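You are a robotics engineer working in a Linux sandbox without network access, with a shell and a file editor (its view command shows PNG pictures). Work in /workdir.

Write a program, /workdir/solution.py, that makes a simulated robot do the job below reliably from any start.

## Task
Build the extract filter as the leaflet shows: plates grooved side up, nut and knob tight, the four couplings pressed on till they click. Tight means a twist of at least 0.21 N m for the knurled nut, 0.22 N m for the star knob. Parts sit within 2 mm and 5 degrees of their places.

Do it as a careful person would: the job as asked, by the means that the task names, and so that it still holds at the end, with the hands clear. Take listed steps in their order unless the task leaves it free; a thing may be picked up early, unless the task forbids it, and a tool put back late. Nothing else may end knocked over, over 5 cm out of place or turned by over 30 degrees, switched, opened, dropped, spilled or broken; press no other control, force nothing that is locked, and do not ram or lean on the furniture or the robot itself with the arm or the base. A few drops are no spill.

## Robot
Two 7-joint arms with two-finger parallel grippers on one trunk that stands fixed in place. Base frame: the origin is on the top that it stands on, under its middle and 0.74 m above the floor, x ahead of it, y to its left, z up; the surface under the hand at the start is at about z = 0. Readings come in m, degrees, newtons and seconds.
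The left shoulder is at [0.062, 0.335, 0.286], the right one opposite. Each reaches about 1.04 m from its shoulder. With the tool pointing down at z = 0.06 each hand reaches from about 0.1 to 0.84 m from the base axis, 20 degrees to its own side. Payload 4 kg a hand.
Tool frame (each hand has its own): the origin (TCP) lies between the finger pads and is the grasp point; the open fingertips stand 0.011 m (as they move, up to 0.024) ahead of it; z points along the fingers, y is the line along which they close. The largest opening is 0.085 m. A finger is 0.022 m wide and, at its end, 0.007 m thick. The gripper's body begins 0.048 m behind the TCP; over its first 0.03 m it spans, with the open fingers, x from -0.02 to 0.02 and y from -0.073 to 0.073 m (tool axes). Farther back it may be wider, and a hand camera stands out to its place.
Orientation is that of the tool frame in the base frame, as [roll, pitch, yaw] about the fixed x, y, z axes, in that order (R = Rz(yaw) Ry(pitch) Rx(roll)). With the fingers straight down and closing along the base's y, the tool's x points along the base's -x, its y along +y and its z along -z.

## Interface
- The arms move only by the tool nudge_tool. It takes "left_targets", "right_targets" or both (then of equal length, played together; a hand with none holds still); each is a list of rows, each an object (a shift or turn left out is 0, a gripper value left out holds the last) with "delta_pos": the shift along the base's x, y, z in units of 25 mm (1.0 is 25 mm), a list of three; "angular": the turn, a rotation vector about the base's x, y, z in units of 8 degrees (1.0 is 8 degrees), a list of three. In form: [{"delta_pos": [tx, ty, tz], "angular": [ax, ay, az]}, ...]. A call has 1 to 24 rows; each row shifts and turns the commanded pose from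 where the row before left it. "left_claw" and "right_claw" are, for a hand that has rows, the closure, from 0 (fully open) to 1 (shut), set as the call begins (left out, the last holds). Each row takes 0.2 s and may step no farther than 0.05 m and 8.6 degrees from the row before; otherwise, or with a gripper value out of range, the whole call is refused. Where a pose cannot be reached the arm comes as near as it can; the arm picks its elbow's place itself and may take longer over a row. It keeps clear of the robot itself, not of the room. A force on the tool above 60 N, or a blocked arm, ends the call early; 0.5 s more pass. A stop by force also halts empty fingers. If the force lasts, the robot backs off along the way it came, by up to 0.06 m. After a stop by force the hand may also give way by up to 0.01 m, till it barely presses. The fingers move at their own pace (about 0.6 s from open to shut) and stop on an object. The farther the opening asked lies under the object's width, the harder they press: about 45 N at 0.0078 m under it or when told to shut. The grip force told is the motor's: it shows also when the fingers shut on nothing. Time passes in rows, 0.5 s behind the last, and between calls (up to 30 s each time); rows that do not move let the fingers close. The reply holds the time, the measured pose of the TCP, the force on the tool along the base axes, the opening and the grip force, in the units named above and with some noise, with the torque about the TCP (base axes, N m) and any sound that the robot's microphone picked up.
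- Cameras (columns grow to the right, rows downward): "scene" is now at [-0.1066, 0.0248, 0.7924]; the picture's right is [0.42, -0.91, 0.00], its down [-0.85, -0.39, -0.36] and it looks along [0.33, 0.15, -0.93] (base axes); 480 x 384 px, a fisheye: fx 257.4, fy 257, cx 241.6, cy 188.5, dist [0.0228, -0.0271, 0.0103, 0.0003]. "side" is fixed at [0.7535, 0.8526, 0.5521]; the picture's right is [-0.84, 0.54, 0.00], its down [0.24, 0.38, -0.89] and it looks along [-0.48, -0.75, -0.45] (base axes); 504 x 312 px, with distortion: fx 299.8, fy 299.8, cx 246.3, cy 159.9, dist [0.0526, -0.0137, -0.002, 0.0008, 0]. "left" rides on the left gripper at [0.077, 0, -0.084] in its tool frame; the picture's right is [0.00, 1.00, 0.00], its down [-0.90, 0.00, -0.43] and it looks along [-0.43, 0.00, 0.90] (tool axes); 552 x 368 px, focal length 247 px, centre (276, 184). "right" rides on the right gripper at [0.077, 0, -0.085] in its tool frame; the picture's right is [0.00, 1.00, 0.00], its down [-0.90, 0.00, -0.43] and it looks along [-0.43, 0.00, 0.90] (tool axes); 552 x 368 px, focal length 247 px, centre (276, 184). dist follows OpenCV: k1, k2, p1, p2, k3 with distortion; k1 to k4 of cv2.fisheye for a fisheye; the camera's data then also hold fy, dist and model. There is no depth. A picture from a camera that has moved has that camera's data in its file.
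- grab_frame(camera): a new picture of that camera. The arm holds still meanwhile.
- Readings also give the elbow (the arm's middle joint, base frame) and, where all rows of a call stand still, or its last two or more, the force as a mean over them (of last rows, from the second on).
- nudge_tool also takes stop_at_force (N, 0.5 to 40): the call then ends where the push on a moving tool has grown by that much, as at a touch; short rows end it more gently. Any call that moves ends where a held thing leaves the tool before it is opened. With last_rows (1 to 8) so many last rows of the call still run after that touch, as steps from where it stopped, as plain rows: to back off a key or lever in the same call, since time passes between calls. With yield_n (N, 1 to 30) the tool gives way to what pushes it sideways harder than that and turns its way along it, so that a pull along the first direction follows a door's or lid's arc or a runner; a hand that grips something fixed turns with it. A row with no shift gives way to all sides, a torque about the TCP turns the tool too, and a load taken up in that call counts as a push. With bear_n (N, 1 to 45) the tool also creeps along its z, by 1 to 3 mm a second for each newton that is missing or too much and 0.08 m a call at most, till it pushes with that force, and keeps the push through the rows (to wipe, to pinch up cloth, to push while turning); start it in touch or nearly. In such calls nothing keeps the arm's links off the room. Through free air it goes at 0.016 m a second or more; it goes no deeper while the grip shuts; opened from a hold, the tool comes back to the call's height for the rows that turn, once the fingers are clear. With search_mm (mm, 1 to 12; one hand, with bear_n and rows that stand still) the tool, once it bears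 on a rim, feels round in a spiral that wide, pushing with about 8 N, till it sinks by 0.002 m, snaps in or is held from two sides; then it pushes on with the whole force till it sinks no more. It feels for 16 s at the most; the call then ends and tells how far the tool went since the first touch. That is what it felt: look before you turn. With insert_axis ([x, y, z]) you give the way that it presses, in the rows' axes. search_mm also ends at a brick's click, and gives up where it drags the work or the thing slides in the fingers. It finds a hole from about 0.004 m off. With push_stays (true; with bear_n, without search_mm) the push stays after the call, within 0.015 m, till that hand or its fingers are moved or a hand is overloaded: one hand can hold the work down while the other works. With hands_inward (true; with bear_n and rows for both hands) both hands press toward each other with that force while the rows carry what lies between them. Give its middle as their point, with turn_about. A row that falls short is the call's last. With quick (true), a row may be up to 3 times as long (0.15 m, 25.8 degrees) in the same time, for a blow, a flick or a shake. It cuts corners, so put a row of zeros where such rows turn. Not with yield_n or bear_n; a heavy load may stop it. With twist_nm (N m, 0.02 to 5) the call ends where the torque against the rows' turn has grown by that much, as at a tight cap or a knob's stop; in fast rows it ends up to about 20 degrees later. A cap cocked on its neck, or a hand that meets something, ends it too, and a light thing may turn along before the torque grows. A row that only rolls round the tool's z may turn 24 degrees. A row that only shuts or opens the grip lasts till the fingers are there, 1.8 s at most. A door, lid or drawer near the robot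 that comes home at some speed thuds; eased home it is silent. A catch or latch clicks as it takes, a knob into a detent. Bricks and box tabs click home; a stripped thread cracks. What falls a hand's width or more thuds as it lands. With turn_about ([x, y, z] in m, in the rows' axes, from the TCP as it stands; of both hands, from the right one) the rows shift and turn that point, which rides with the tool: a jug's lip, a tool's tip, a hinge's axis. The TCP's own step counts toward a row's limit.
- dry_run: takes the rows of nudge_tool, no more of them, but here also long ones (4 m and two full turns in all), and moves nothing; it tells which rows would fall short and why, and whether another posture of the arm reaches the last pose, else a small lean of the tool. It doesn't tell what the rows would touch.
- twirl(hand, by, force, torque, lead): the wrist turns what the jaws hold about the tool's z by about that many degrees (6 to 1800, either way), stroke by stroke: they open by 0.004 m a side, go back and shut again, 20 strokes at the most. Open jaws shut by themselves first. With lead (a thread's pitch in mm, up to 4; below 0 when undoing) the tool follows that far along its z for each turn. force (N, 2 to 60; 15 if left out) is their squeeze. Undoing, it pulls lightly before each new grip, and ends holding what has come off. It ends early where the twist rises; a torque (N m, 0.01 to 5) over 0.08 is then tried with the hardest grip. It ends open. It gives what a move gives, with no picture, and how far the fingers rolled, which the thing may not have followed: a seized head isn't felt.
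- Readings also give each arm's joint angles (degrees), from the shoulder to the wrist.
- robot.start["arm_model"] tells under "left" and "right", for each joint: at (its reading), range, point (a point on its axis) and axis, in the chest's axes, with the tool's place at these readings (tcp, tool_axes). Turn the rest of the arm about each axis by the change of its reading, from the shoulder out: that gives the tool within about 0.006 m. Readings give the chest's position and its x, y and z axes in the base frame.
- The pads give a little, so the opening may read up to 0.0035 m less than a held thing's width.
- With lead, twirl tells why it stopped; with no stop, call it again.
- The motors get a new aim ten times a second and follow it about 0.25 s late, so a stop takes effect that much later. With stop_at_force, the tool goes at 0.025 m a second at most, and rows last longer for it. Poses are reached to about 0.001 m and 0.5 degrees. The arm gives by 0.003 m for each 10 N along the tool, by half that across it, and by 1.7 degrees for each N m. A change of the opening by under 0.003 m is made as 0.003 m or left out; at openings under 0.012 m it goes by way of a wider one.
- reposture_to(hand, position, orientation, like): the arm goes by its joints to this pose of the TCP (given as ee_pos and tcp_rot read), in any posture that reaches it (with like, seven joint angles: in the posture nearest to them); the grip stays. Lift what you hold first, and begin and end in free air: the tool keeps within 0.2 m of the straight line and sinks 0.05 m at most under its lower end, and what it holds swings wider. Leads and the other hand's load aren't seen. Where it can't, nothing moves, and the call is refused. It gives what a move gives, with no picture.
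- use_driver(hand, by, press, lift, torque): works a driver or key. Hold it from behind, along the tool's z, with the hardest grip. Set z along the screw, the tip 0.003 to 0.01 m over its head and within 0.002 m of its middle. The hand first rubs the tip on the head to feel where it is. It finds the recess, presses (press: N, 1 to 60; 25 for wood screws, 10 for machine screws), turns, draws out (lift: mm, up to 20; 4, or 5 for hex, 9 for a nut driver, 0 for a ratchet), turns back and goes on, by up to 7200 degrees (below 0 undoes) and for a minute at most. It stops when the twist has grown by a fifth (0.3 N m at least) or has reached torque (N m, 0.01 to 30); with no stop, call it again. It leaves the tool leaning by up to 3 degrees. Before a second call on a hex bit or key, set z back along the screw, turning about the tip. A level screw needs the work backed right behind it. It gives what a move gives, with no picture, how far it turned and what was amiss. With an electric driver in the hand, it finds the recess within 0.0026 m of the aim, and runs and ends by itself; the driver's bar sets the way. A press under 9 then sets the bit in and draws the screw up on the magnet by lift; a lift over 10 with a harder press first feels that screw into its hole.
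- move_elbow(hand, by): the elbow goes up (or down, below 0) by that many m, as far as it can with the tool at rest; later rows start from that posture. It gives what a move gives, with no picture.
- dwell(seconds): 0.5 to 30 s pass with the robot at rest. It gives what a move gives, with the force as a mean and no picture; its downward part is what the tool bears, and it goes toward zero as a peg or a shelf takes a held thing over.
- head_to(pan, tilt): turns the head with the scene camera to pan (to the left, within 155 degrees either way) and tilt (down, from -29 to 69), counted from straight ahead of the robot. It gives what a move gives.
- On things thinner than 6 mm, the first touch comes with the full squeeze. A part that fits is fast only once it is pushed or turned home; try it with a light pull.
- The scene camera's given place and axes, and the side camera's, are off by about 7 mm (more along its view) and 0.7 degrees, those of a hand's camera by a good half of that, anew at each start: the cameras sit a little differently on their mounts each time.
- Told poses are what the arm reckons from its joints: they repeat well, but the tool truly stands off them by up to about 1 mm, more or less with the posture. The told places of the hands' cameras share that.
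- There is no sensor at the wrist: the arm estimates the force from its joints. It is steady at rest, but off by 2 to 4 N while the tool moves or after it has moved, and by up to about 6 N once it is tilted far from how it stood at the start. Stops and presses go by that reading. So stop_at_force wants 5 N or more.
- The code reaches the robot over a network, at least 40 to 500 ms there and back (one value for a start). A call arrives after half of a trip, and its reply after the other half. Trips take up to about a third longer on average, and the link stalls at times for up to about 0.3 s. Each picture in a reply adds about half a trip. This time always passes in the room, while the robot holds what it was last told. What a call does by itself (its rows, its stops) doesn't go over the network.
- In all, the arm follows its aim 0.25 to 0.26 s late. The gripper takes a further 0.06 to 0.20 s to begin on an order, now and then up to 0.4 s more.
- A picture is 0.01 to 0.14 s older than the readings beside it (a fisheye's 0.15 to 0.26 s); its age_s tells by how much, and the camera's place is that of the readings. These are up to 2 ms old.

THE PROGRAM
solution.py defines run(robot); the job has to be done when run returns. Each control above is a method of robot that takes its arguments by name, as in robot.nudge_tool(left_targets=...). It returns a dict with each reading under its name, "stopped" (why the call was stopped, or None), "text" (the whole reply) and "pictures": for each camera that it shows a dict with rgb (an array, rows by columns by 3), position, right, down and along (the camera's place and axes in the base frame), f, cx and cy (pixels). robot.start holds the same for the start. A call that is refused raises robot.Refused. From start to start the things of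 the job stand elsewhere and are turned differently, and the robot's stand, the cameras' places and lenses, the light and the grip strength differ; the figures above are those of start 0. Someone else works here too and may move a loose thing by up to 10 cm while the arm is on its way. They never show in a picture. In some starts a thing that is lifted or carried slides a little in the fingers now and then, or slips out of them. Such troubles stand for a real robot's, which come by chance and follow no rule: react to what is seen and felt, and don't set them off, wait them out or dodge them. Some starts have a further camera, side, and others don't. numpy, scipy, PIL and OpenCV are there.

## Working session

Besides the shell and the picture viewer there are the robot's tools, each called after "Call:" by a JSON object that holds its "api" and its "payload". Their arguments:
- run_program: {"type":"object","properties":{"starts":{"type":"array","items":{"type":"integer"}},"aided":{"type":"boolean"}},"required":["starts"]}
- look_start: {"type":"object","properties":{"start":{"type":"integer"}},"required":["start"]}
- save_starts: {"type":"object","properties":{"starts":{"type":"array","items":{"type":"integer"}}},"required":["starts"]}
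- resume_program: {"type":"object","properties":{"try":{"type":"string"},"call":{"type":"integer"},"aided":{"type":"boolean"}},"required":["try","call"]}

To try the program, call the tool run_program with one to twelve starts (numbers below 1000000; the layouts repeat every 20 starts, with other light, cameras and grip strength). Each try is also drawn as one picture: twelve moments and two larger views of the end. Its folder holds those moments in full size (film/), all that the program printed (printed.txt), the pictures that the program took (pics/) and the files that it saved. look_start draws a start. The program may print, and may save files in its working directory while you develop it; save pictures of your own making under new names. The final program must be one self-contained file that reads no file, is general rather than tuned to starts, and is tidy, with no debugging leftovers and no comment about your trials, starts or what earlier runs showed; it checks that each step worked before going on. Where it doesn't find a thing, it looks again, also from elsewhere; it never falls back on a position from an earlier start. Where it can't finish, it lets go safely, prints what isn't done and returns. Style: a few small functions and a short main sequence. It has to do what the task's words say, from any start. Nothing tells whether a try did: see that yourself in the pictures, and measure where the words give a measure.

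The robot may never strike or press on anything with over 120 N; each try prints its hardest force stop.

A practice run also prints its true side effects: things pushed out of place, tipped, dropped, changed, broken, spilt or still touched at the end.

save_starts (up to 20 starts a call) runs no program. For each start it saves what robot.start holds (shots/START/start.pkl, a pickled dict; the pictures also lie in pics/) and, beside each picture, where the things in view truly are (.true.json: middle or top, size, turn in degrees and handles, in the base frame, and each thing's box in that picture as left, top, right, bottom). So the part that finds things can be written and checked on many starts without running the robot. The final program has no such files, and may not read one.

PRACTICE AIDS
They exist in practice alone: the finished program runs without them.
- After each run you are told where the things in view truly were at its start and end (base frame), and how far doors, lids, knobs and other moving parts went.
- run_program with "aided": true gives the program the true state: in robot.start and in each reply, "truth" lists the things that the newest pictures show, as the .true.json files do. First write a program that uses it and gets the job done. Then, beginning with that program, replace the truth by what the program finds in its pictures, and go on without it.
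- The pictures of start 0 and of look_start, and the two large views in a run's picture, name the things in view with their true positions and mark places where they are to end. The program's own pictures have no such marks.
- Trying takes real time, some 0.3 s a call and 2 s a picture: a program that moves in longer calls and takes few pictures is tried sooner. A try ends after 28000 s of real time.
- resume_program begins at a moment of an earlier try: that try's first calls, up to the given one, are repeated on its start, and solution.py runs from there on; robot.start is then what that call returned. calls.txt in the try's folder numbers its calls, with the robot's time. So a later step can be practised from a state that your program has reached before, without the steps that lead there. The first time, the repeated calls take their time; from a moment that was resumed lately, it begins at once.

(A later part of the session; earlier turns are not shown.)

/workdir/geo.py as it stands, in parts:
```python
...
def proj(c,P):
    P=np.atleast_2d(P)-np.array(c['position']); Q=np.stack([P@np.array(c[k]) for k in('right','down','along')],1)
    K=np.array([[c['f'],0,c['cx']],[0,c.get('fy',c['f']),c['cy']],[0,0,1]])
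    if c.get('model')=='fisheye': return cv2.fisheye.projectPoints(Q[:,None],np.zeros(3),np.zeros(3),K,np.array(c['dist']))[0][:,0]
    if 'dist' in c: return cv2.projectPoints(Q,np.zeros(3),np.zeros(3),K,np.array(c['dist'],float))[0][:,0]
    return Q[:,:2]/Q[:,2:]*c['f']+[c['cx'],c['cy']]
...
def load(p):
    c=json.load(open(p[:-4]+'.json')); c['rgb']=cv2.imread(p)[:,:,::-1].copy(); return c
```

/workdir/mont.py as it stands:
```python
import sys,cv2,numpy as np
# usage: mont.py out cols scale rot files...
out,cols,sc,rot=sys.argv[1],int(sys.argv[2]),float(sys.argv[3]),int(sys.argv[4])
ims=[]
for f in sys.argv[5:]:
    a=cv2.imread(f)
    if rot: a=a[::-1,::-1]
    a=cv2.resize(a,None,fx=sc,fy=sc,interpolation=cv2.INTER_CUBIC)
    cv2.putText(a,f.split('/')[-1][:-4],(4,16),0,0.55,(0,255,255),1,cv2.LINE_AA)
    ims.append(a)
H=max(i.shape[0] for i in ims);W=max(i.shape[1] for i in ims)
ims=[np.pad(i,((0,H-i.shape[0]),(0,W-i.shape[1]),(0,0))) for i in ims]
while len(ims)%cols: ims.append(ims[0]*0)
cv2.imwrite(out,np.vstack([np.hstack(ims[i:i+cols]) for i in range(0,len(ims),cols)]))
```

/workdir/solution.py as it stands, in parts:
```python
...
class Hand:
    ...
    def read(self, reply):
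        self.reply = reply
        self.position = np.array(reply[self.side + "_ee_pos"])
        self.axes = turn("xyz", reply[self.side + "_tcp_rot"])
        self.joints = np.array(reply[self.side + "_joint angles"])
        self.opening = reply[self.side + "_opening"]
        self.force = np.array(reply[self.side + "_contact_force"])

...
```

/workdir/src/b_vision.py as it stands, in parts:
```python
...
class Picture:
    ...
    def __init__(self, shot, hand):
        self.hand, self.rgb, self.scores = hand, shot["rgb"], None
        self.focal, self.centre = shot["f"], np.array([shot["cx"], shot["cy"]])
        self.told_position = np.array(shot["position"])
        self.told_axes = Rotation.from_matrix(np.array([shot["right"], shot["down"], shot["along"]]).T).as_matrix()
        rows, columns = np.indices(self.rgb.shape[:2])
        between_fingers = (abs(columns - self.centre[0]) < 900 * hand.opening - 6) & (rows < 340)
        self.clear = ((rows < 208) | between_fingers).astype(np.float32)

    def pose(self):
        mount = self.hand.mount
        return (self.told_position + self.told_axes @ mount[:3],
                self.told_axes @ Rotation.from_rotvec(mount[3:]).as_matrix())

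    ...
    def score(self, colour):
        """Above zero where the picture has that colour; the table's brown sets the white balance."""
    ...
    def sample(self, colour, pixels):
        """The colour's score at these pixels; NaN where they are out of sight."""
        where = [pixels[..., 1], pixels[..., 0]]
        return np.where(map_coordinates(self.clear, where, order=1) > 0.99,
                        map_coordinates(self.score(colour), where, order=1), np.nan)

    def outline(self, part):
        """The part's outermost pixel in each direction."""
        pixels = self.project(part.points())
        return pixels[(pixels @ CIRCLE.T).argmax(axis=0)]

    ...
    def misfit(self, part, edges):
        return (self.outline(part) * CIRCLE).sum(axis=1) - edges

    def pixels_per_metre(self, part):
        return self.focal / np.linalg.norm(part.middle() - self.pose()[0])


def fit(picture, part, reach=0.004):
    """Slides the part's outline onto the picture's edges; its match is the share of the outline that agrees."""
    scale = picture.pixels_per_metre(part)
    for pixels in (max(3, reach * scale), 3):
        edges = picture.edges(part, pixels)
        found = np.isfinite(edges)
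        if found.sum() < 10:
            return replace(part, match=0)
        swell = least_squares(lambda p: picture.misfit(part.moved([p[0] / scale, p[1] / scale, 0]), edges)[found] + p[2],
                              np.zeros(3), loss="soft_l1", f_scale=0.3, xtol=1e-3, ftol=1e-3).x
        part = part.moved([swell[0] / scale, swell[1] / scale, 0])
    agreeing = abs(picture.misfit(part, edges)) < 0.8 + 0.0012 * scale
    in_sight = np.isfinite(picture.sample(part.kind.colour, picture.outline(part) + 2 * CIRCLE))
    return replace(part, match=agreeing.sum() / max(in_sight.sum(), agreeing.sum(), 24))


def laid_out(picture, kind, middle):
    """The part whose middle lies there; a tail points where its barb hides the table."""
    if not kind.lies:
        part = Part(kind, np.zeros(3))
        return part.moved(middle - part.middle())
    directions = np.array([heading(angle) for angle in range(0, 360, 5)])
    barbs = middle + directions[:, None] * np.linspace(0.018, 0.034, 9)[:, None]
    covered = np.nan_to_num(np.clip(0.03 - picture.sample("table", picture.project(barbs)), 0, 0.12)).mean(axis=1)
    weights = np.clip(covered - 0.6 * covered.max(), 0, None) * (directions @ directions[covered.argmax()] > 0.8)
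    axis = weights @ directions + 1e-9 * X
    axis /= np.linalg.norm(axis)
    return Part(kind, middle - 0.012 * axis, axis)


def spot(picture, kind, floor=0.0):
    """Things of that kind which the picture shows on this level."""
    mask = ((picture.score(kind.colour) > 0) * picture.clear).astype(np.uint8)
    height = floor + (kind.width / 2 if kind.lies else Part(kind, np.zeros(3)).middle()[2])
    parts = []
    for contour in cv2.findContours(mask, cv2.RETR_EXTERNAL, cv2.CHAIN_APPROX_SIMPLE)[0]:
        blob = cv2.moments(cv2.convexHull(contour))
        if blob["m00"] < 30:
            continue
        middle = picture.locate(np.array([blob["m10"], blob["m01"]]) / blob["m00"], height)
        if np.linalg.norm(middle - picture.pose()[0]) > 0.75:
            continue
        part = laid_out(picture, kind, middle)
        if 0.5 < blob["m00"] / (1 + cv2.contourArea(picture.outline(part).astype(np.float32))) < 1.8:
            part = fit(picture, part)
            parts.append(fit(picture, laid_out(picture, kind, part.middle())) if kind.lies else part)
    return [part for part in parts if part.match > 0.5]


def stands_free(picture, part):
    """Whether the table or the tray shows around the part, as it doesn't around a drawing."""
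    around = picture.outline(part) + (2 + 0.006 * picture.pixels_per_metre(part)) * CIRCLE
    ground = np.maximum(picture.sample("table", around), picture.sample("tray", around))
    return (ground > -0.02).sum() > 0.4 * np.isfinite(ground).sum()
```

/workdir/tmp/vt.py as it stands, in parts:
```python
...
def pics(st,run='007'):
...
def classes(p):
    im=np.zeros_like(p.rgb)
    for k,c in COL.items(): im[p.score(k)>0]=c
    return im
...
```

View /workdir/tmp/a.png

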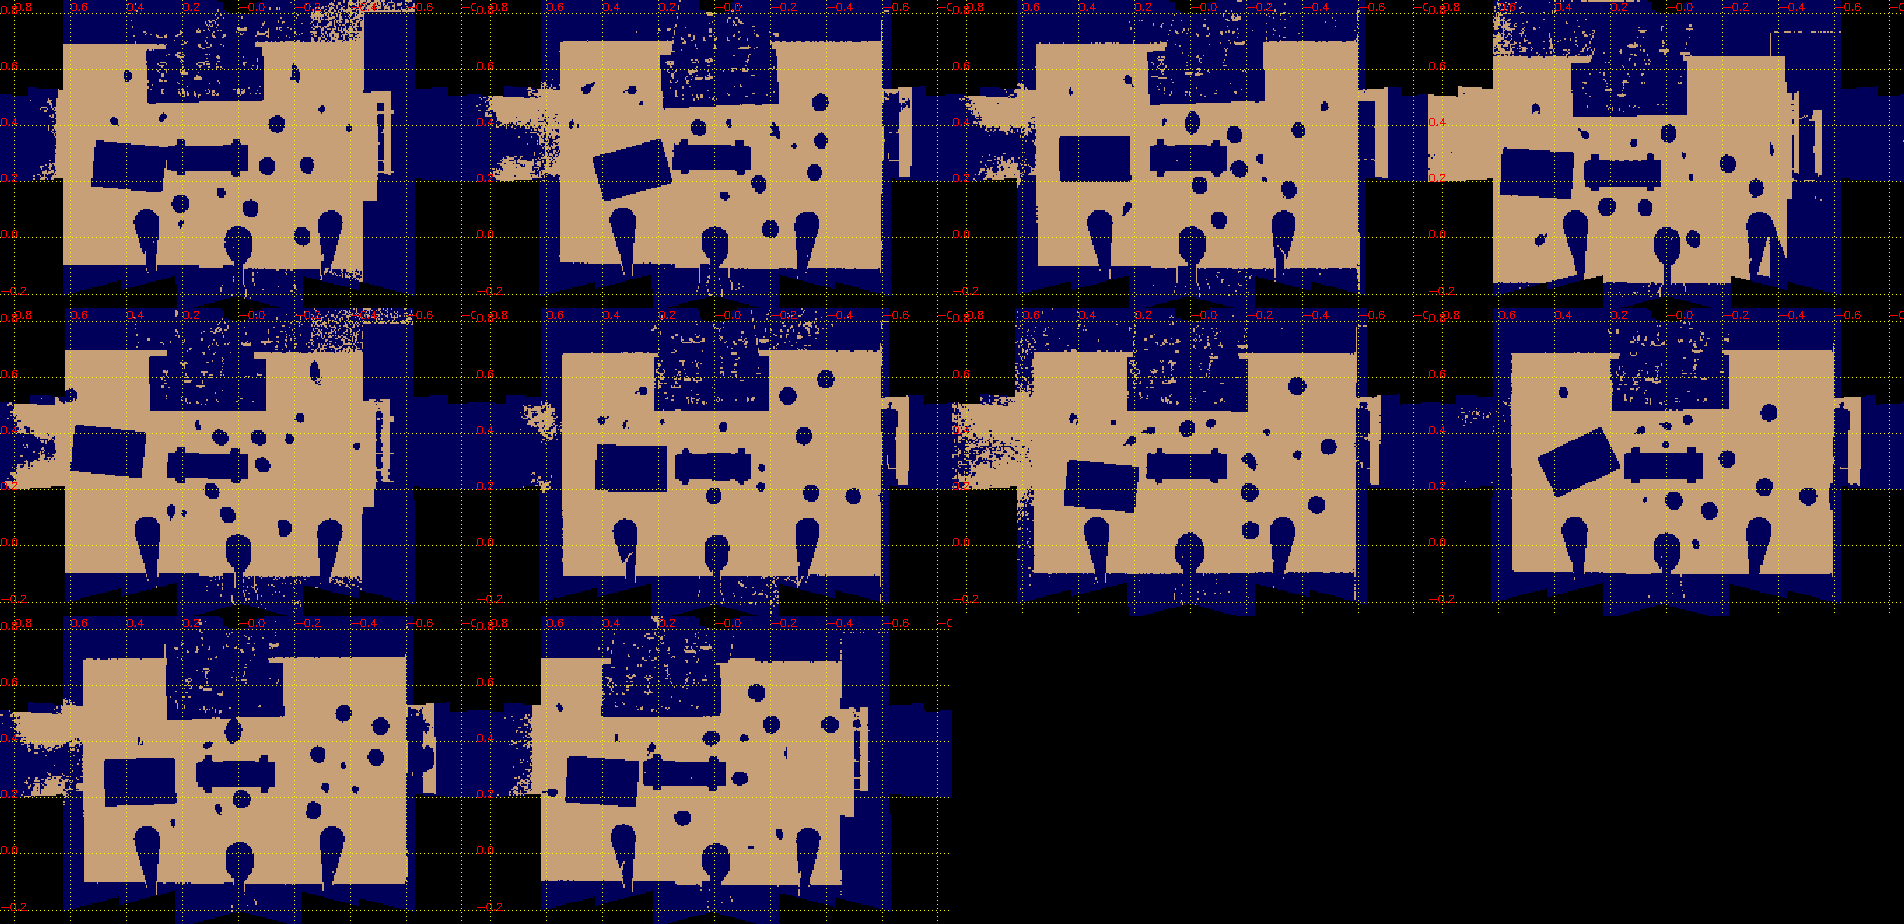

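```bash
cd /workdir; ls runs/001*/pics runs/002*/pics runs/003*/pics 2>/dev/null | tr '\n' ' '; python3 - <<'E'
import sys,glob; sys.path.insert(0,'.')
from geo import *
best=[]
for f in glob.glob('runs/00[1-6]_start0/pics/*.png'):
    if 'scene' in f or 'side' in f: continue
    c=load(f); P=np.array([[.55,.12,.1]]); d=((P-c['position'])@c['along'])[0]; q=proj(c,P)[0]
    if d>0 and c['along'][0]>.4: best.append((round(d,2),f,q.round()))
print(sorted(best,key=lambda t:t[0]))
E
```

```text
runs/002_start1/pics: 000_left.json 000_left.png 000_right.json 000_right.png 000_scene.json 000_scene.png 000_side.json 000_side.png  runs/003_start0/pics: 000_left.json 000_left.png 000_right.json 000_right.png 000_scene.json 000_scene.png 000_side.json 000_side.png 004_left.json 004_left.png 006_left.json 006_left.png 008_left.json 008_left.png 012_left.json 012_left.png 014_left.json 014_left.png 016_left.json 016_left.png 020_left.json 020_left.png 022_left.json 022_left.png 024_left.json 024_left.png 027_left.json 027_left.png 030_left.json 030_left.png 034_left.json 034_left.png 038_right.json 038_right.png 040_right.json 040_right.png 043_right.json 043_right.png [(np.float64(0.14), 'runs/003_start0/pics/024_left.png', array([-276.,  474.])), (np.float64(0.14), 'runs/003_start0/pics/008_left.png', array([ 78., 277.])), (np.float64(0.14), 'runs/003_start0/pics/040_right.png', array([1081.,  446.])), (np.float64(0.14), 'runs/003_start0/pics/006_left.png', array([ 78., 135.])), (np.float64(0.14), 'runs/003_start0/pics/027_left.png', array([-31., 478.])), (np.float64(0.14), 'runs/003_start0/pics/016_left.png', array([447., 278.])), (np.float64(0.15), 'runs/003_start0/pics/014_left.png', array([444., 134.])), (np.float64(0.15), 'runs/003_start0/pics/004_left.png', array([83., -7.])),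 (np.float64(0.15), 'runs/003_start0/pics/012_left.png', array([443.,  -7.])), (np.float64(0.17), 'runs/003_start0/pics/030_left.png', array([-106.,  226.])), (np.float64(0.21), 'runs/003_start0/pics/038_right.png', array([618., 529.])), (np.float64(0.21), 'runs/003_start0/pics/034_left.png', array([-35., 530.])), (np.float64(0.22), 'runs/003_start0/pics/022_left.png', array([160., 485.])), (np.float64(0.23), 'runs/003_start0/pics/043_right.png', array([620., 206.])), (np.float64(0.35), 'runs/003_start0/pics/020_left.png', array([279., 371.])), (np.float64(0.39), 'runs/004_start0/pics/005_left.png', array([283., 349.])), (np.float64(0.39), 'runs/005_start0/pics/005_left.png', array([283., 349.])), (np.float64(0.45), 'runs/005_start0/pics/027_left.png', array([178., 281.])), (np.float64(0.46), 'runs/003_start0/pics/000_left.png', array([276., 226.])), (np.float64(0.46), 'runs/006_start0/pics/000_left.png', array([276., 226.])), (np.float64(0.46), 'runs/004_start0/pics/000_left.png', array([276., 226.])), (np.float64(0.46), 'runs/005_start0/pics/000_left.png', array([276., 226.])), (np.float64(0.5), 'runs/005_start0/pics/029_left.png', array([281., 295.])), (np.float64(0.53), 'runs/003_start0/pics/000_right.png', array([414., 218.])), (np.float64(0.53), 'runs/006_start0/pics/000_right.png', array([414., 218.])), (np.float64(0.53), 'runs/004_start0/pics/000_right.png', array([414., 218.])), (np.float64(0.53), 'runs/005_start0/pics/000_right.png', array([414., 218.]))]
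```

```bash
cd /workdir; python3 mont.py tmp/a.png 2 1.5 1 runs/003_start0/pics/{006,014,008,016}_left.png
```

```text
(no output)
```

View /workdir/tmp/a.png

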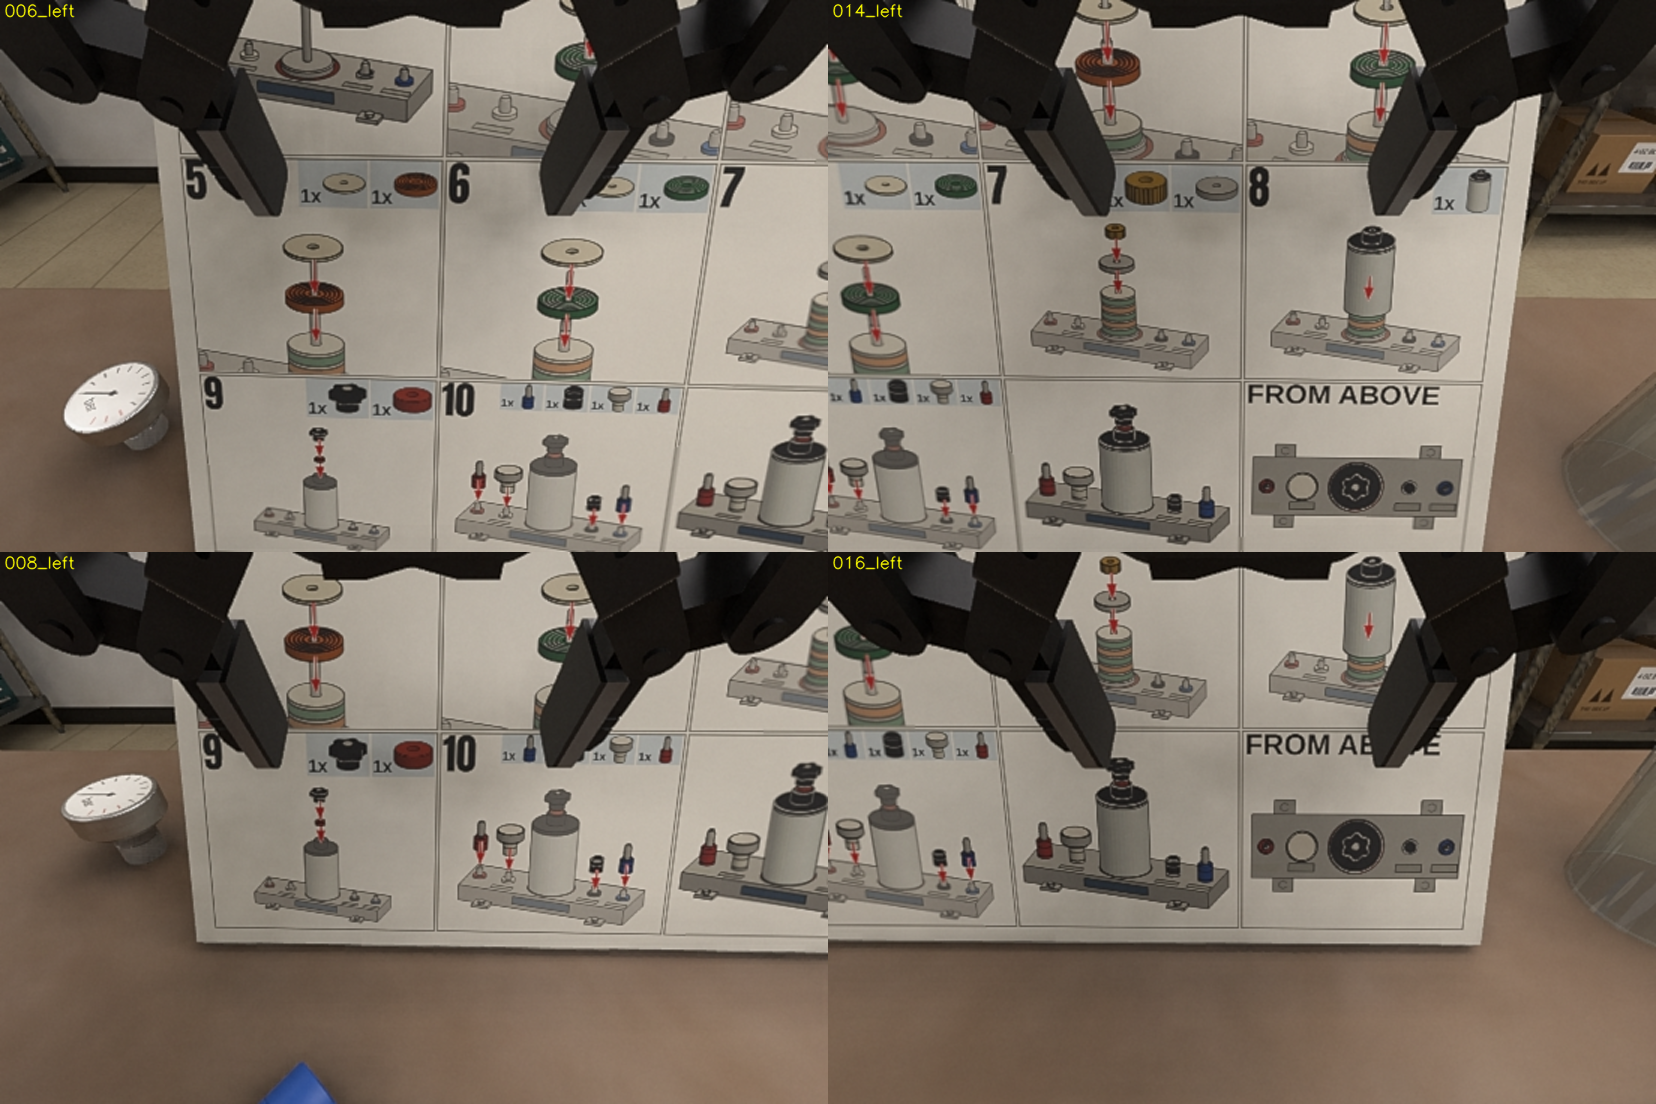

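```bash
cd /workdir; for r in 013 014 015 016 017 018; do echo == $r; cut -c1-520 runs/${r}_start0/printed.txt | head -24; done
```

```text
== 013
["left joints allow a turn about the tool's z of: [140.0, -360.0]"]
right 3 130 True True True 0.0567 44.7 put 453.6 [0.2964 0.1057 0.13  ] [-0.5 -0.4  1.4] [-0.25, -0.22, -0.1] 0.0567 44.2 None
0.004489627145579433 80
grip 479.3 [0.167  0.0619 0.0258] [ 1.9 -1.4  4.5] [0.12, -0.01, -0.05] 0.0321 45.1 None
28.75928792554445 110
thin 489.4 [0.29   0.1099 0.1633] [ 0.  -0.2  0.6] [-0.04, 0.04, 0.02] 0.0321 44.9 None
shoulder 493.0 [0.2896 0.11   0.152 ] [-1.  -0.4  1.4] [0.13, -0.1, 0.15] 0.0321 44.5 stopped in row 15 (l
["left joints allow a turn about the tool's z of: [230.0, -290.0]", "stopped in row 15 (left hand): the force on the tool changed by as much as was asked; the commanded pose now lies on the row's line, as far along as the tool got"]
== 014
search 499.0 [0.2888 0.1105 0.1471] [-0.3 -0.3  1.4] [0.13, -0.09, 0.06] 0.0321 45.5 stopped in row 2 (le
["left joints allow a turn about the tool's z of: [230.0, -290.0]", 'the left tool went since the first touch: [-0.0006, 0.0001, -0.0043]', 'stopped in row 2 (left hand): it sank and bears again, or is held from two sides; the commanded pose is now the measured one']
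twirl 564.7 [0.2897 0.1098 0.1457] [-1.4 -0.1  0.2] [-0.14, -0.37, 0.07] 0.0481 0.1 None
['fingers rolled: 930.0', 'strokes: 6']
['chest axes', 'chest position', 'fingers rolled', 'head pan, tilt', 'pictures', 'stopped', 'strokes', 'text', 'time_s']
twirl 625.5 [0.2896 0.109  0.1456] [-1.4 -1.3  1.8] [0.09, -0.25, -0.04] 0.0481 0.1 None
['fingers rolled: 720.0', 'strokes: 5']
['chest axes', 'chest position', 'fingers rolled', 'head pan, tilt', 'pictures', 'stopped', 'strokes', 'text', 'time_s']
twirl 705.0 [0.2891 0.1092 0.1454] [ 0.1 -1.5  1.9] [0.2, -0.14, 0.1] 0.0481 0.0 the twist at the wri
['fingers rolled: 784.0', 'strokes: 7', 'stopped: the twist at the wrist rose to the torque asked for']
['chest axes', 'chest position', 'fingers rolled', 'head pan, tilt', 'pictures', 'stopped', 'strokes', 'text', 'time_s']
== 015
grip 706.8 [0.2891 0.1092 0.1455] [-0.7 -1.4  2.1] [0.04, -0.44, 0.06] 0.0316 45.2 None
["left joints allow a turn about the tool's z of: [190.0, -330.0]"]
-109.5 0.5 | -110.5 0.67 | -111.6 0.58 | -112.4 0.5 | -113.6 0.41 | -114.4 0.43 | -115.9 0.43 | -116.8 0.44 | -117.8 0.45 | -118.9 0.38 | -120.0 0.33 | -120.9 0.27 | -122.1 0.26 | -122.9 0.17 | twirl 729.0 [0.2895 0.1098 0.1456] [-0.1 -0.3  1.7] [-0.12, -0.15, 0.08] 0.0467 0.1 the twist at the wri
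['fingers rolled: 2.0', 'strokes: 2', 'stopped: the twist at the wrist rose to the torque asked for']
twirl 744.9 [0.289  0.1091 0.1462] [ 0.4 -1.   0.5] [0.08, -0.04, 0.02] 0.0459 0.1 the twist at the wri
['fingers rolled: 60.0', 'strokes: 2', 'stopped: the twist at the wrist rose to the torque asked for']
twirl 766.4 [0.2893 0.1094 0.148 ] [ 0.  -1.9  2.9] [0.21, -0.11, 0.06] 0.0467 0.1 None
['fingers rolled: 180.0', 'strokes: 3']
== 016
grip 724.2 [ 0.5324 -0.1918  0.151 ] [ 0.  -0.2  0.2] [-0.01, 0.04, 0.04] 0.0284 44.6 None
a 735.2 [0.2905 0.1101 0.2215] [-0.2  0.5 -0.8] [-0.12, 0.04, -0.04] 0.0284 44.6 None
b 740.8 [0.2903 0.1103 0.1788] [-0.6 -0.7  0.8] [0.1, 0.08, -0.11] 0.0284 44.2 stopped in row 23 (r
grip 753.1 [ 0.4609 -0.298   0.0256] [ 0.5 -0.7 -0.4] [0.17, 0.16, 0.04] 0.01 0.0 None
washer 766.8 [0.2897 0.1103 0.1874] [0.8 0.8 1.1] [-0.01, 0.16, -0.14] 0.01 0.1 None
== 017
grip 763.5 [ 0.4689 -0.39    0.0689] [ 0.5  0.2 -0.3] [0.0, 0.22, -0.05] 0.01 0.0 None
washer 778.5 [0.2899 0.1087 0.1875] [0.6 0.1 0.5] [0.0, 0.24, -0.17] 0.01 0.1 None
grip 792.9 [ 0.3944 -0.3911  0.0358] [0.5 1.5 1.8] [-0.27, 0.02, -0.12] 0.0343 42.2 None
knob 803.3 [0.2907 0.1076 0.213 ] [-0.2  0.4  0.5] [-0.01, 0.01, -0.13] 0.0343 42.2 stopped in row 12 (r
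search 820.6 [0.2906 0.1073 0.2128] [-0.3  4.5  5.2] [0.06, 0.1, -0.09] 0.0343 42.3 None
["right joints allow a turn about the tool's z of: [250.0, -200.0]", 'the right tool went since the first touch: [0.0, -0.0002, -0.0002]', 'stops so far: 1, the hardest at 60 N']
twirl 888.6 [0.2896 0.1102 0.2104] [ 0.6  0.4 -1.4] [-0.01, 0.26, -0.05] 0.0513 0.0 None
['stops so far: 1, the hardest at 60 N', 'fingers rolled: 950.0', 'strokes: 6']
twirl 949.7 [0.2908 0.1105 0.2092] [-0.3 -0.7  1.1] [0.04, -0.05, -0.02] 0.0513 0.0 None
['stops so far: 1, the hardest at 60 N', 'fingers rolled: 720.0', 'strokes: 5']
twirl 1004.8 [0.2902 0.11   0.2082] [ 0.7  1.1 -0.8] [-0.27, 0.32, -0.05] 0.0516 0.0 the twist at the wri
['stops so far: 1, the hardest at 60 N', 'fingers rolled: 475.0', 'strokes: 5', 'stopped: the twist at the wrist rose to the torque asked for']
== 018
50 (np.float64(0.08331521004902898), np.float64(-15.233355667719195))
-35 (np.float64(0.12085783592203037), np.float64(-4.560956823974948))
grip 1029.7 [0.4149 0.4381 0.0506] [-0.9 -1.3  1.5] [-0.08, -0.26, 0.18] 0.0 36.1 None
(np.float64(4.600094071411206), 100)
touch 1046.8 [0.2878 0.2492 0.0684] [2.7 0.7 3.7] [0.2, 0.19, -0.09] 0.0 36.2 stopped in row 8 (le
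short of home 0.014884033217647086
["left joints allow a turn about the tool's z of: [140.0, -360.0]", 'stops so far: 1, the hardest at 60 N', "stopped in row 8 (left hand): the force on the tool changed by as much as was asked; the commanded pose now lies on the row's line, as far along as the tool got"]
search 1063.8 [0.2926 0.2547 0.0632] [ 2.3  6.3 11. ] [0.14, -0.03, -0.03] 0.0 35.7 None
["left joints allow a turn about the tool's z of: [140.0, -360.0]", 'the left tool went since the first touch: [0.0048, 0.0054, -0.0053]', 'stops so far: 1, the hardest at 60 N']
short of home 0.00968403321764709
grip 1081.2 [0.5652 0.3986 0.053 ] [ 0.3 -1.8  3. ] [0.31, -0.14, -0.21] 0.0429 41.4 None
12.727878938323244 60
touch 1091.4 [0.2892 0.1851 0.095 ] [-2.4 -0.4  1.7] [0.23, -0.16, -0.02] 0.0429 41.5 stopped in row 10 (l
short of home 0.011267780685891834
["left joints allow a turn about the tool's z of: [160.0, -360.0]", 'stops so far: 1, the hardest at 60 N', "stopped in row 10 (left hand): the force on the tool changed by as much as was asked; the commanded pose now lies on the row's line, as far along as the tool got"]
search 1100.1 [0.2888 0.1855 0.0835] [-0.6 -0.5  4.3] [0.28, -0.1, -0.06] 0.0429 41.2 stopped in row 2 (le
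["left joints allow a turn about the tool's z of: [150.0, -360.0]", 'the left tool went since the first touch: [-0.0006, 0.0008, -0.0024]', 'heard: snap', 'stops so far: 1, the hardest at 60 N', 'stopped in row 2 (left hand): it sank and bears again, or is held from two sides; the commanded pose is now the measured one']
short of home -0.00023221931410816188
```

```bash
cd /workdir; cat > src/a_head.py <<'E'
"""Builds the extract filter: stacks plates and pads, closes the bell and presses on the couplings.

Lengths are in metres and angles in degrees.
"""
import itertools
from dataclasses import dataclass, field, replace

import cv2
import numpy as np
from scipy.ndimage import map_coordinates
from scipy.optimize import least_squares
from scipy.spatial.transform import Rotation

X, Y, UP = np.eye(3)
CIRCLE = np.array([[np.cos(a), np.sin(a)] for a in np.linspace(0, 2 * np.pi, 48, endpoint=False)])


class Setback(Exception):
    """A step did not work."""


def require(condition, complaint):
    if not condition:
        raise Setback(complaint)


def heading(angle):
    return np.array([np.cos(np.radians(angle)), np.sin(np.radians(angle)), 0])


def bearing(direction):
    return np.degrees(np.arctan2(direction[1], direction[0]))


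def at_height(point, height):
    return np.array([point[0], point[1], height])


def turn(axes, angles):
    return Rotation.from_euler(axes, angles, degrees=True).as_matrix()


def facing(yaw, tilt):
    """Tool axes of a hand that points down; tilt > 0 leans it to the yaw's side, camera uppermost."""
    return turn("ZY", [yaw, tilt + 180])


def angle_between(axes, other):
    return np.degrees(Rotation.from_matrix(axes @ other.T).magnitude())


# ---------------------------------------------------------------- the kit

@dataclass(frozen=True)
class Kind:
    name: str
    colour: str
    circles: tuple       # (radius, height) of the circles whose outline shows that colour
    height: float = 0
    width: float = 0     # across the grip
    tips: float = 0      # how far above its foot the fingertips take it
    leans: tuple = (0,)  # tilts of the hand with which it can be put in its place
    lies: bool = False


GREEN = Kind("green plate", "green", ((0.029, 0), (0.029, 0.01)), 0.01, 0.058, 0.0015, (50,))
ORANGE = replace(GREEN, name="orange plate", colour="orange")
PAD = Kind("filter pad", "pale", ((0.029, 0), (0.029, 0.004)), 0.0038, 0.058, -0.004, (50,))
DISC = Kind("pressure disc", "pale", ((0.029, 0.01),), 0.01, 0.058, 0.0015, (50,))
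NUT = Kind("knurled nut", "brass", ((0.016, 0), (0.016, 0.014)), 0.014, 0.032, 0.002)
BELL = Kind("bell", "grey", ((0.037, 0.115), (0.037, 0.121)), 0.135, 0.028, 0.1245, (0, 15, -15, 30))
WASHER = Kind("sealing washer", "red", ((0.011, 0), (0.011, 0.008)), 0.008, 0.022, 0.0015, (0, 15, -15, 30))
KNOB = Kind("star knob", "dark", ((0.009, 0), (0.0185, 0.015), (0.0175, 0.025)), 0.025, 0.035, 0.012)
GAUGE = Kind("gauge", "pale", ((0.0215, 0.042),), 0.043, 0.044, 0.028, (15, 30, -15, 40))
CAP = Kind("drain cap", "dark", ((0.01, 0), (0.01, 0.024)), 0.024, 0.02, 0.008, (15, 30, -15, 40))
RED_TAIL = Kind("red tail", "red", ((0.011, 0), (0.011, 0.024)), 0.048, 0.022, 0.017, (50, 55, 60, -30, -35, -40), True)
BLUE_TAIL = replace(RED_TAIL, name="blue tail", colour="blue")

STACK = [GREEN, PAD, ORANGE, PAD, GREEN, PAD, ORANGE, PAD, GREEN, PAD, DISC]
PORTS = {GAUGE: 0.075, CAP: -0.075, RED_TAIL: 0.125, BLUE_TAIL: -0.125}  # along the base, from the rod
KIT = STACK + [NUT, BELL, WASHER, KNOB] + list(PORTS)

SEAL = Kind("seal of the base", "red", ((0.038, 0.028),))
IN_MARK = Kind("red mark of the base", "red", ((0.011, 0.028), (0.011, 0.031)))
OUT_MARK = replace(IN_MARK, name="blue mark of the base", colour="blue")
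MARKS = {SEAL: 0, IN_MARK: PORTS[RED_TAIL], OUT_MARK: PORTS[BLUE_TAIL]}

PEG_SEAT, BASE_TOP, PORT_SEAT, STACK_SEAT, SPIGOT_TOP, SHOULDER, ROD_TIP = 0.017, 0.028, 0.032, 0.036, 0.044, 0.125, 0.179


@dataclass(eq=False)
class Part:
    kind: Kind
    foot: np.ndarray  # middle of the face that goes downward on the filter
    axis: np.ndarray = field(default_factory=UP.copy)
    match: float = 0  # how well the picture showed it

    def points(self):
        across = np.linalg.svd(self.axis[None])[2][1:]
        return np.vstack([self.foot + height * self.axis + radius * CIRCLE @ across
                          for radius, height in self.kind.circles])

    def middle(self):
        return self.foot + self.axis * np.mean([height for _, height in self.kind.circles])

    def upright(self):
        return self.axis[2] > 0.7

    def radius(self):
        return max(radius for radius, _ in self.kind.circles)

    def moved(self, shift):
        return replace(self, foot=self.foot + shift)

    def turned(self, axes):
        return replace(self, foot=axes @ self.foot, axis=axes @ self.axis)


def apart(part, other):
    return np.linalg.norm(part.middle()[:2] - other.middle()[:2])


E
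python3 - <<'E'
s=open('/workdir/src/b_vision.py').read()
s=s.replace('''        rows, columns = np.indices(self.rgb.shape[:2])
        between_fingers = (abs(columns - self.centre[0]) < 900 * hand.opening - 6) & (rows < 340)
        self.clear = ((rows < 208) | between_fingers).astype(np.float32)
''','')
s=s.replace('''        """The colour's score at these pixels; NaN where they are out of sight."""
        where = [pixels[..., 1], pixels[..., 0]]
        return np.where(map_coordinates(self.clear, where, order=1) > 0.99,
                        map_coordinates(self.score(colour), where, order=1), np.nan)
''','''        """The colour's score at these pixels; NaN outside the picture."""
        return map_coordinates(self.score(colour), [pixels[..., 1], pixels[..., 0]], order=1, cval=np.nan)
''')
a=s.index('def fit('); b=s.index('def laid_out')
s=s[:a]+'''def fit(picture, part, reach=0.004, level=True):
    """Slides the part's outline onto the picture's edges, on its level or else across the line of sight."""
    scale = picture.pixels_per_metre(part)
    slides = np.linalg.svd([UP if level else part.middle() - picture.pose()[0]])[2][1:] / scale
    for pixels in (max(3, reach * scale), 3):
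        edges = picture.edges(part, pixels)
        found = np.isfinite(edges)
        if found.sum() < 10:
            return replace(part, match=0)
        *slide, swell = least_squares(lambda p: picture.misfit(part.moved(p[:2] @ slides), edges)[found] + p[2],
                                      np.zeros(3), loss="soft_l1", f_scale=0.3, xtol=1e-3, ftol=1e-3).x
        part = part.moved(slide @ slides)
    agreeing = abs(picture.misfit(part, edges) + np.clip(swell, -0.7, 0.7)) < 0.6 + 0.0012 * scale
    in_picture = np.isfinite(picture.sample(part.kind.colour, picture.outline(part) + 2 * CIRCLE))
    return replace(part, match=agreeing.sum() / max(in_picture.sum(), agreeing.sum(), 30))


'''+s[b:]
s=s.replace("mask = ((picture.score(kind.colour) > 0) * picture.clear).astype(np.uint8)","mask = (picture.score(kind.colour) > 0).astype(np.uint8)")
a=s.index('def stands_free')
s=s[:a]+'''def stands_free(picture, part):
    """Whether the table, or for a pad on its peg the tray, shows around the part, as it doesn't around a drawing."""
    around = picture.outline(part) + (2 + 0.006 * picture.pixels_per_metre(part)) * CIRCLE
    ground = picture.sample("tray" if part.foot[2] > 0.015 else "table", around)
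    return (ground > -0.02).sum() > 0.4 * np.isfinite(ground).sum()


def gather(pictures, wanted):
    """The wanted parts where the pictures agree best about them."""
    levels = [(kind, 0) for kind in set(wanted)] + [(PAD, PEG_SEAT)] * (PAD in wanted)
    sightings = [part for picture in pictures for kind, floor in levels
                 for part in spot(picture, kind, floor) if stands_free(picture, part)]

    def support(part):
        shares = [other.match**3 for other in sightings if other.kind is part.kind and apart(other, part) < 0.012]
        return part.kind is not PAD or part.foot[2] > 0.015, sum(shares) + part.match

    parts = []
    for part in sorted(sightings, key=support, reverse=True):
        if sum(other.kind is part.kind for other in parts) < wanted.count(part.kind):
            if all(apart(part, other) > 0.02 for other in parts):
                parts.append(part)
    return parts


'''
open('/workdir/src/b_vision.py','w').write(s)
E
cat > tmp/vt2.py <<'E'
import sys; sys.path.insert(0,'tmp')
from vt import *
import collections,re
T={}
for l in open('tmp/truth.txt'):
    if l.startswith('--'): st=int(l.split()[1]); T[st]=[]
    else:
        m=re.match(r'\s*([a-z ]+) \[(.*?)\]',l); T[st].append((m[1],np.array(eval(m[2]))))
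for st in range(10):
    P=pics(st); t=time.time()
    parts=gather(P,KIT)
    miss=collections.Counter(k.name for k in KIT)-collections.Counter(p.kind.name for p in parts)
    bad=[(n,q) for n,q in T[st] if min(np.linalg.norm(p.middle()[:2]-q[:2]) for p in parts)>.016]
    print(st,round(time.time()-t,1),'miss',dict(miss),'bad',bad)
    print('   ',' '.join('%s:%s'%(p.kind.name.split()[-1],'/'.join('%d'%(q.match*10) for pic in P for q in spot(pic,p.kind,p.foot[2] if p.kind is PAD else 0) if apart(p,q)<.015 and stands_free(pic,q))) for p in parts if p.kind not in (GREEN,ORANGE)))
E
python3 tmp/vt2.py
```

```text
0 1.3 miss {} bad []
    pad:10/10/10 pad:10/10/10 pad:10/10/10 pad:10/10/10 knob:10/10/10 washer:10/10/10 tail:9/10/10 nut:10/9/10 tail:10/8/10 pad:10/10/8 gauge:10/10 cap:10/10 disc:10/10 bell:8/10
1 1.4 miss {} bad []
    gauge:10/10/10 pad:10/10/10 pad:10/10/10 pad:10/10/10 disc:10/10/10 washer:10/10/10 tail:10/9/10 pad:10/10 pad:10/10 bell:9/9 tail:9/9 knob:6/9 nut:10 cap:5
2 1.4 miss {} bad []
    pad:10/10/10 pad:10/10/10 pad:10/10/10 pad:10/10/10 gauge:10/10/10 disc:10/10/10 washer:8/10/10 knob:10/8/9 tail:10/10 bell:10/10 pad:10/10 nut:10/10 cap:8/10 tail:8/9
3 1.5 miss {} bad []
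    tail:10/10/10 gauge:10/10/10 pad:10/10/10 pad:10/10/10 pad:10/10/10 nut:10/10/10 knob:7/10/8 cap:10/10 pad:10/10 washer:10/10 disc:10/10 pad:10/9 tail:9/8 bell:10
4 1.4 miss {} bad [('inlet tail', array([0.12 , 0.245, 0.011]))]
    pad:10/10/10 pad:10/10/10 pad:10/10/10 pad:10/10/10 pad:10/10/10 washer:10/10/10 gauge:10/10 cap:10/10 tail:10/10 disc:10/10 tail:10/9 knob:9/10 nut:5/10 bell:10
5 1.3 miss {} bad [('inlet tail', array([0.552, 0.279, 0.011]))]
    gauge:10/10/10 pad:10/10/10 pad:10/10/10 pad:10/10/10 tail:10/9/10 disc:10/10/5 cap:10/10 nut:10/10 pad:10/10 pad:10/10 washer:10/10 tail:9/10 knob:10/8 bell:10
6 1.4 miss {} bad []
    cap:10/10/10 gauge:10/10/10 pad:10/10/10 pad:10/10/10 pad:10/10/10 washer:10/10/10 nut:9/10/10 knob:9/9/10 pad:9/10/10 tail:10/9/8 tail:10/10 pad:10/10 disc:10/10 bell:9/10
7 1.2 miss {} bad []
    pad:10/10/10 pad:10/10/10 pad:10/10/10 pad:10/10/10 cap:10/10/10 nut:10/10/10 tail:9/9/10 bell:10/8/10 gauge:10/10 washer:10/10 pad:10/10 disc:10/10 tail:9/10 knob:7/10/7
8 1.4 miss {'bell': 1} bad [('filter bell', array([0.406, 0.015, 0.068]))]
    gauge:10/10/10 pad:10/10/10 pad:10/10/10 pad:10/10/10 pad:10/10/10 tail:10/10/10 tail:10/10/10 washer:10/10/10 nut:10/10/10 knob:9/8/10 disc:10/5/10 cap:10/10 pad:10/10
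9 1.5 miss {} bad []
    cap:10/10/10 gauge:10/10/10 pad:10/10/10 pad:10/10/10 pad:10/10/10 pad:10/10/10 nut:10/10/10 disc:10/8/10 pad:10/10/6 tail:10/9/5 washer:10/10/10 bell:10/10 knob:10/9 tail:10/7
```

```bash
cd /workdir; cat > tmp/vt3.py <<'E'
import sys; sys.path.insert(0,'tmp')
from vt import *
out=[]
for st in range(10):
    P=pics(st)
    for col in ('grey','dark'):
        K=replace(BELL,colour=col)
        print(st,col,[(i,round(q.match,2),stands_free(p,q)) for i,p in enumerate(P) for q in spot(p,K)])
for st,i in ((8,1),(8,4),(1,0),(1,2)):
    p=pics(st)[i]; out.append(np.vstack([p.rgb[:300,:,::-1],classes(p)[:300]]))
cv2.imwrite('tmp/a.png',np.hstack(out))
E
python3 tmp/vt3.py | sed 's/np.float64//g;s/np.//g'
```

```text
0 grey [(4, (0.85), True_), (5, (1.0), True_)]
0 dark [(4, (0.85), True_), (5, (1.0), True_)]
1 grey [(4, (0.96), True_), (5, (0.98), True_)]
1 dark [(4, (0.96), True_), (5, (0.98), True_)]
2 grey [(1, (1.0), True_), (4, (1.0), True_)]
2 dark [(1, (1.0), True_), (4, (1.0), True_)]
3 grey [(5, (1.0), True_)]
3 dark [(5, (1.0), True_)]
4 grey [(5, (1.0), True_)]
4 dark [(5, (1.0), True_)]
5 grey [(5, (1.0), True_)]
5 dark [(4, (0.98), True_), (5, (1.0), True_)]
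6 grey [(4, (0.92), True_), (5, (1.0), True_)]
6 dark [(4, (0.98), True_), (5, (1.0), True_)]
7 grey [(3, (1.0), True_), (4, (0.85), True_), (5, (1.0), True_)]
7 dark [(3, (1.0), True_), (4, (0.85), True_), (5, (1.0), True_)]
8 grey []
8 dark [(1, (0.98), True_), (4, (0.98), True_)]
9 grey [(4, (1.0), True_), (5, (1.0), True_)]
9 dark [(4, (1.0), True_), (5, (1.0), True_)]
```

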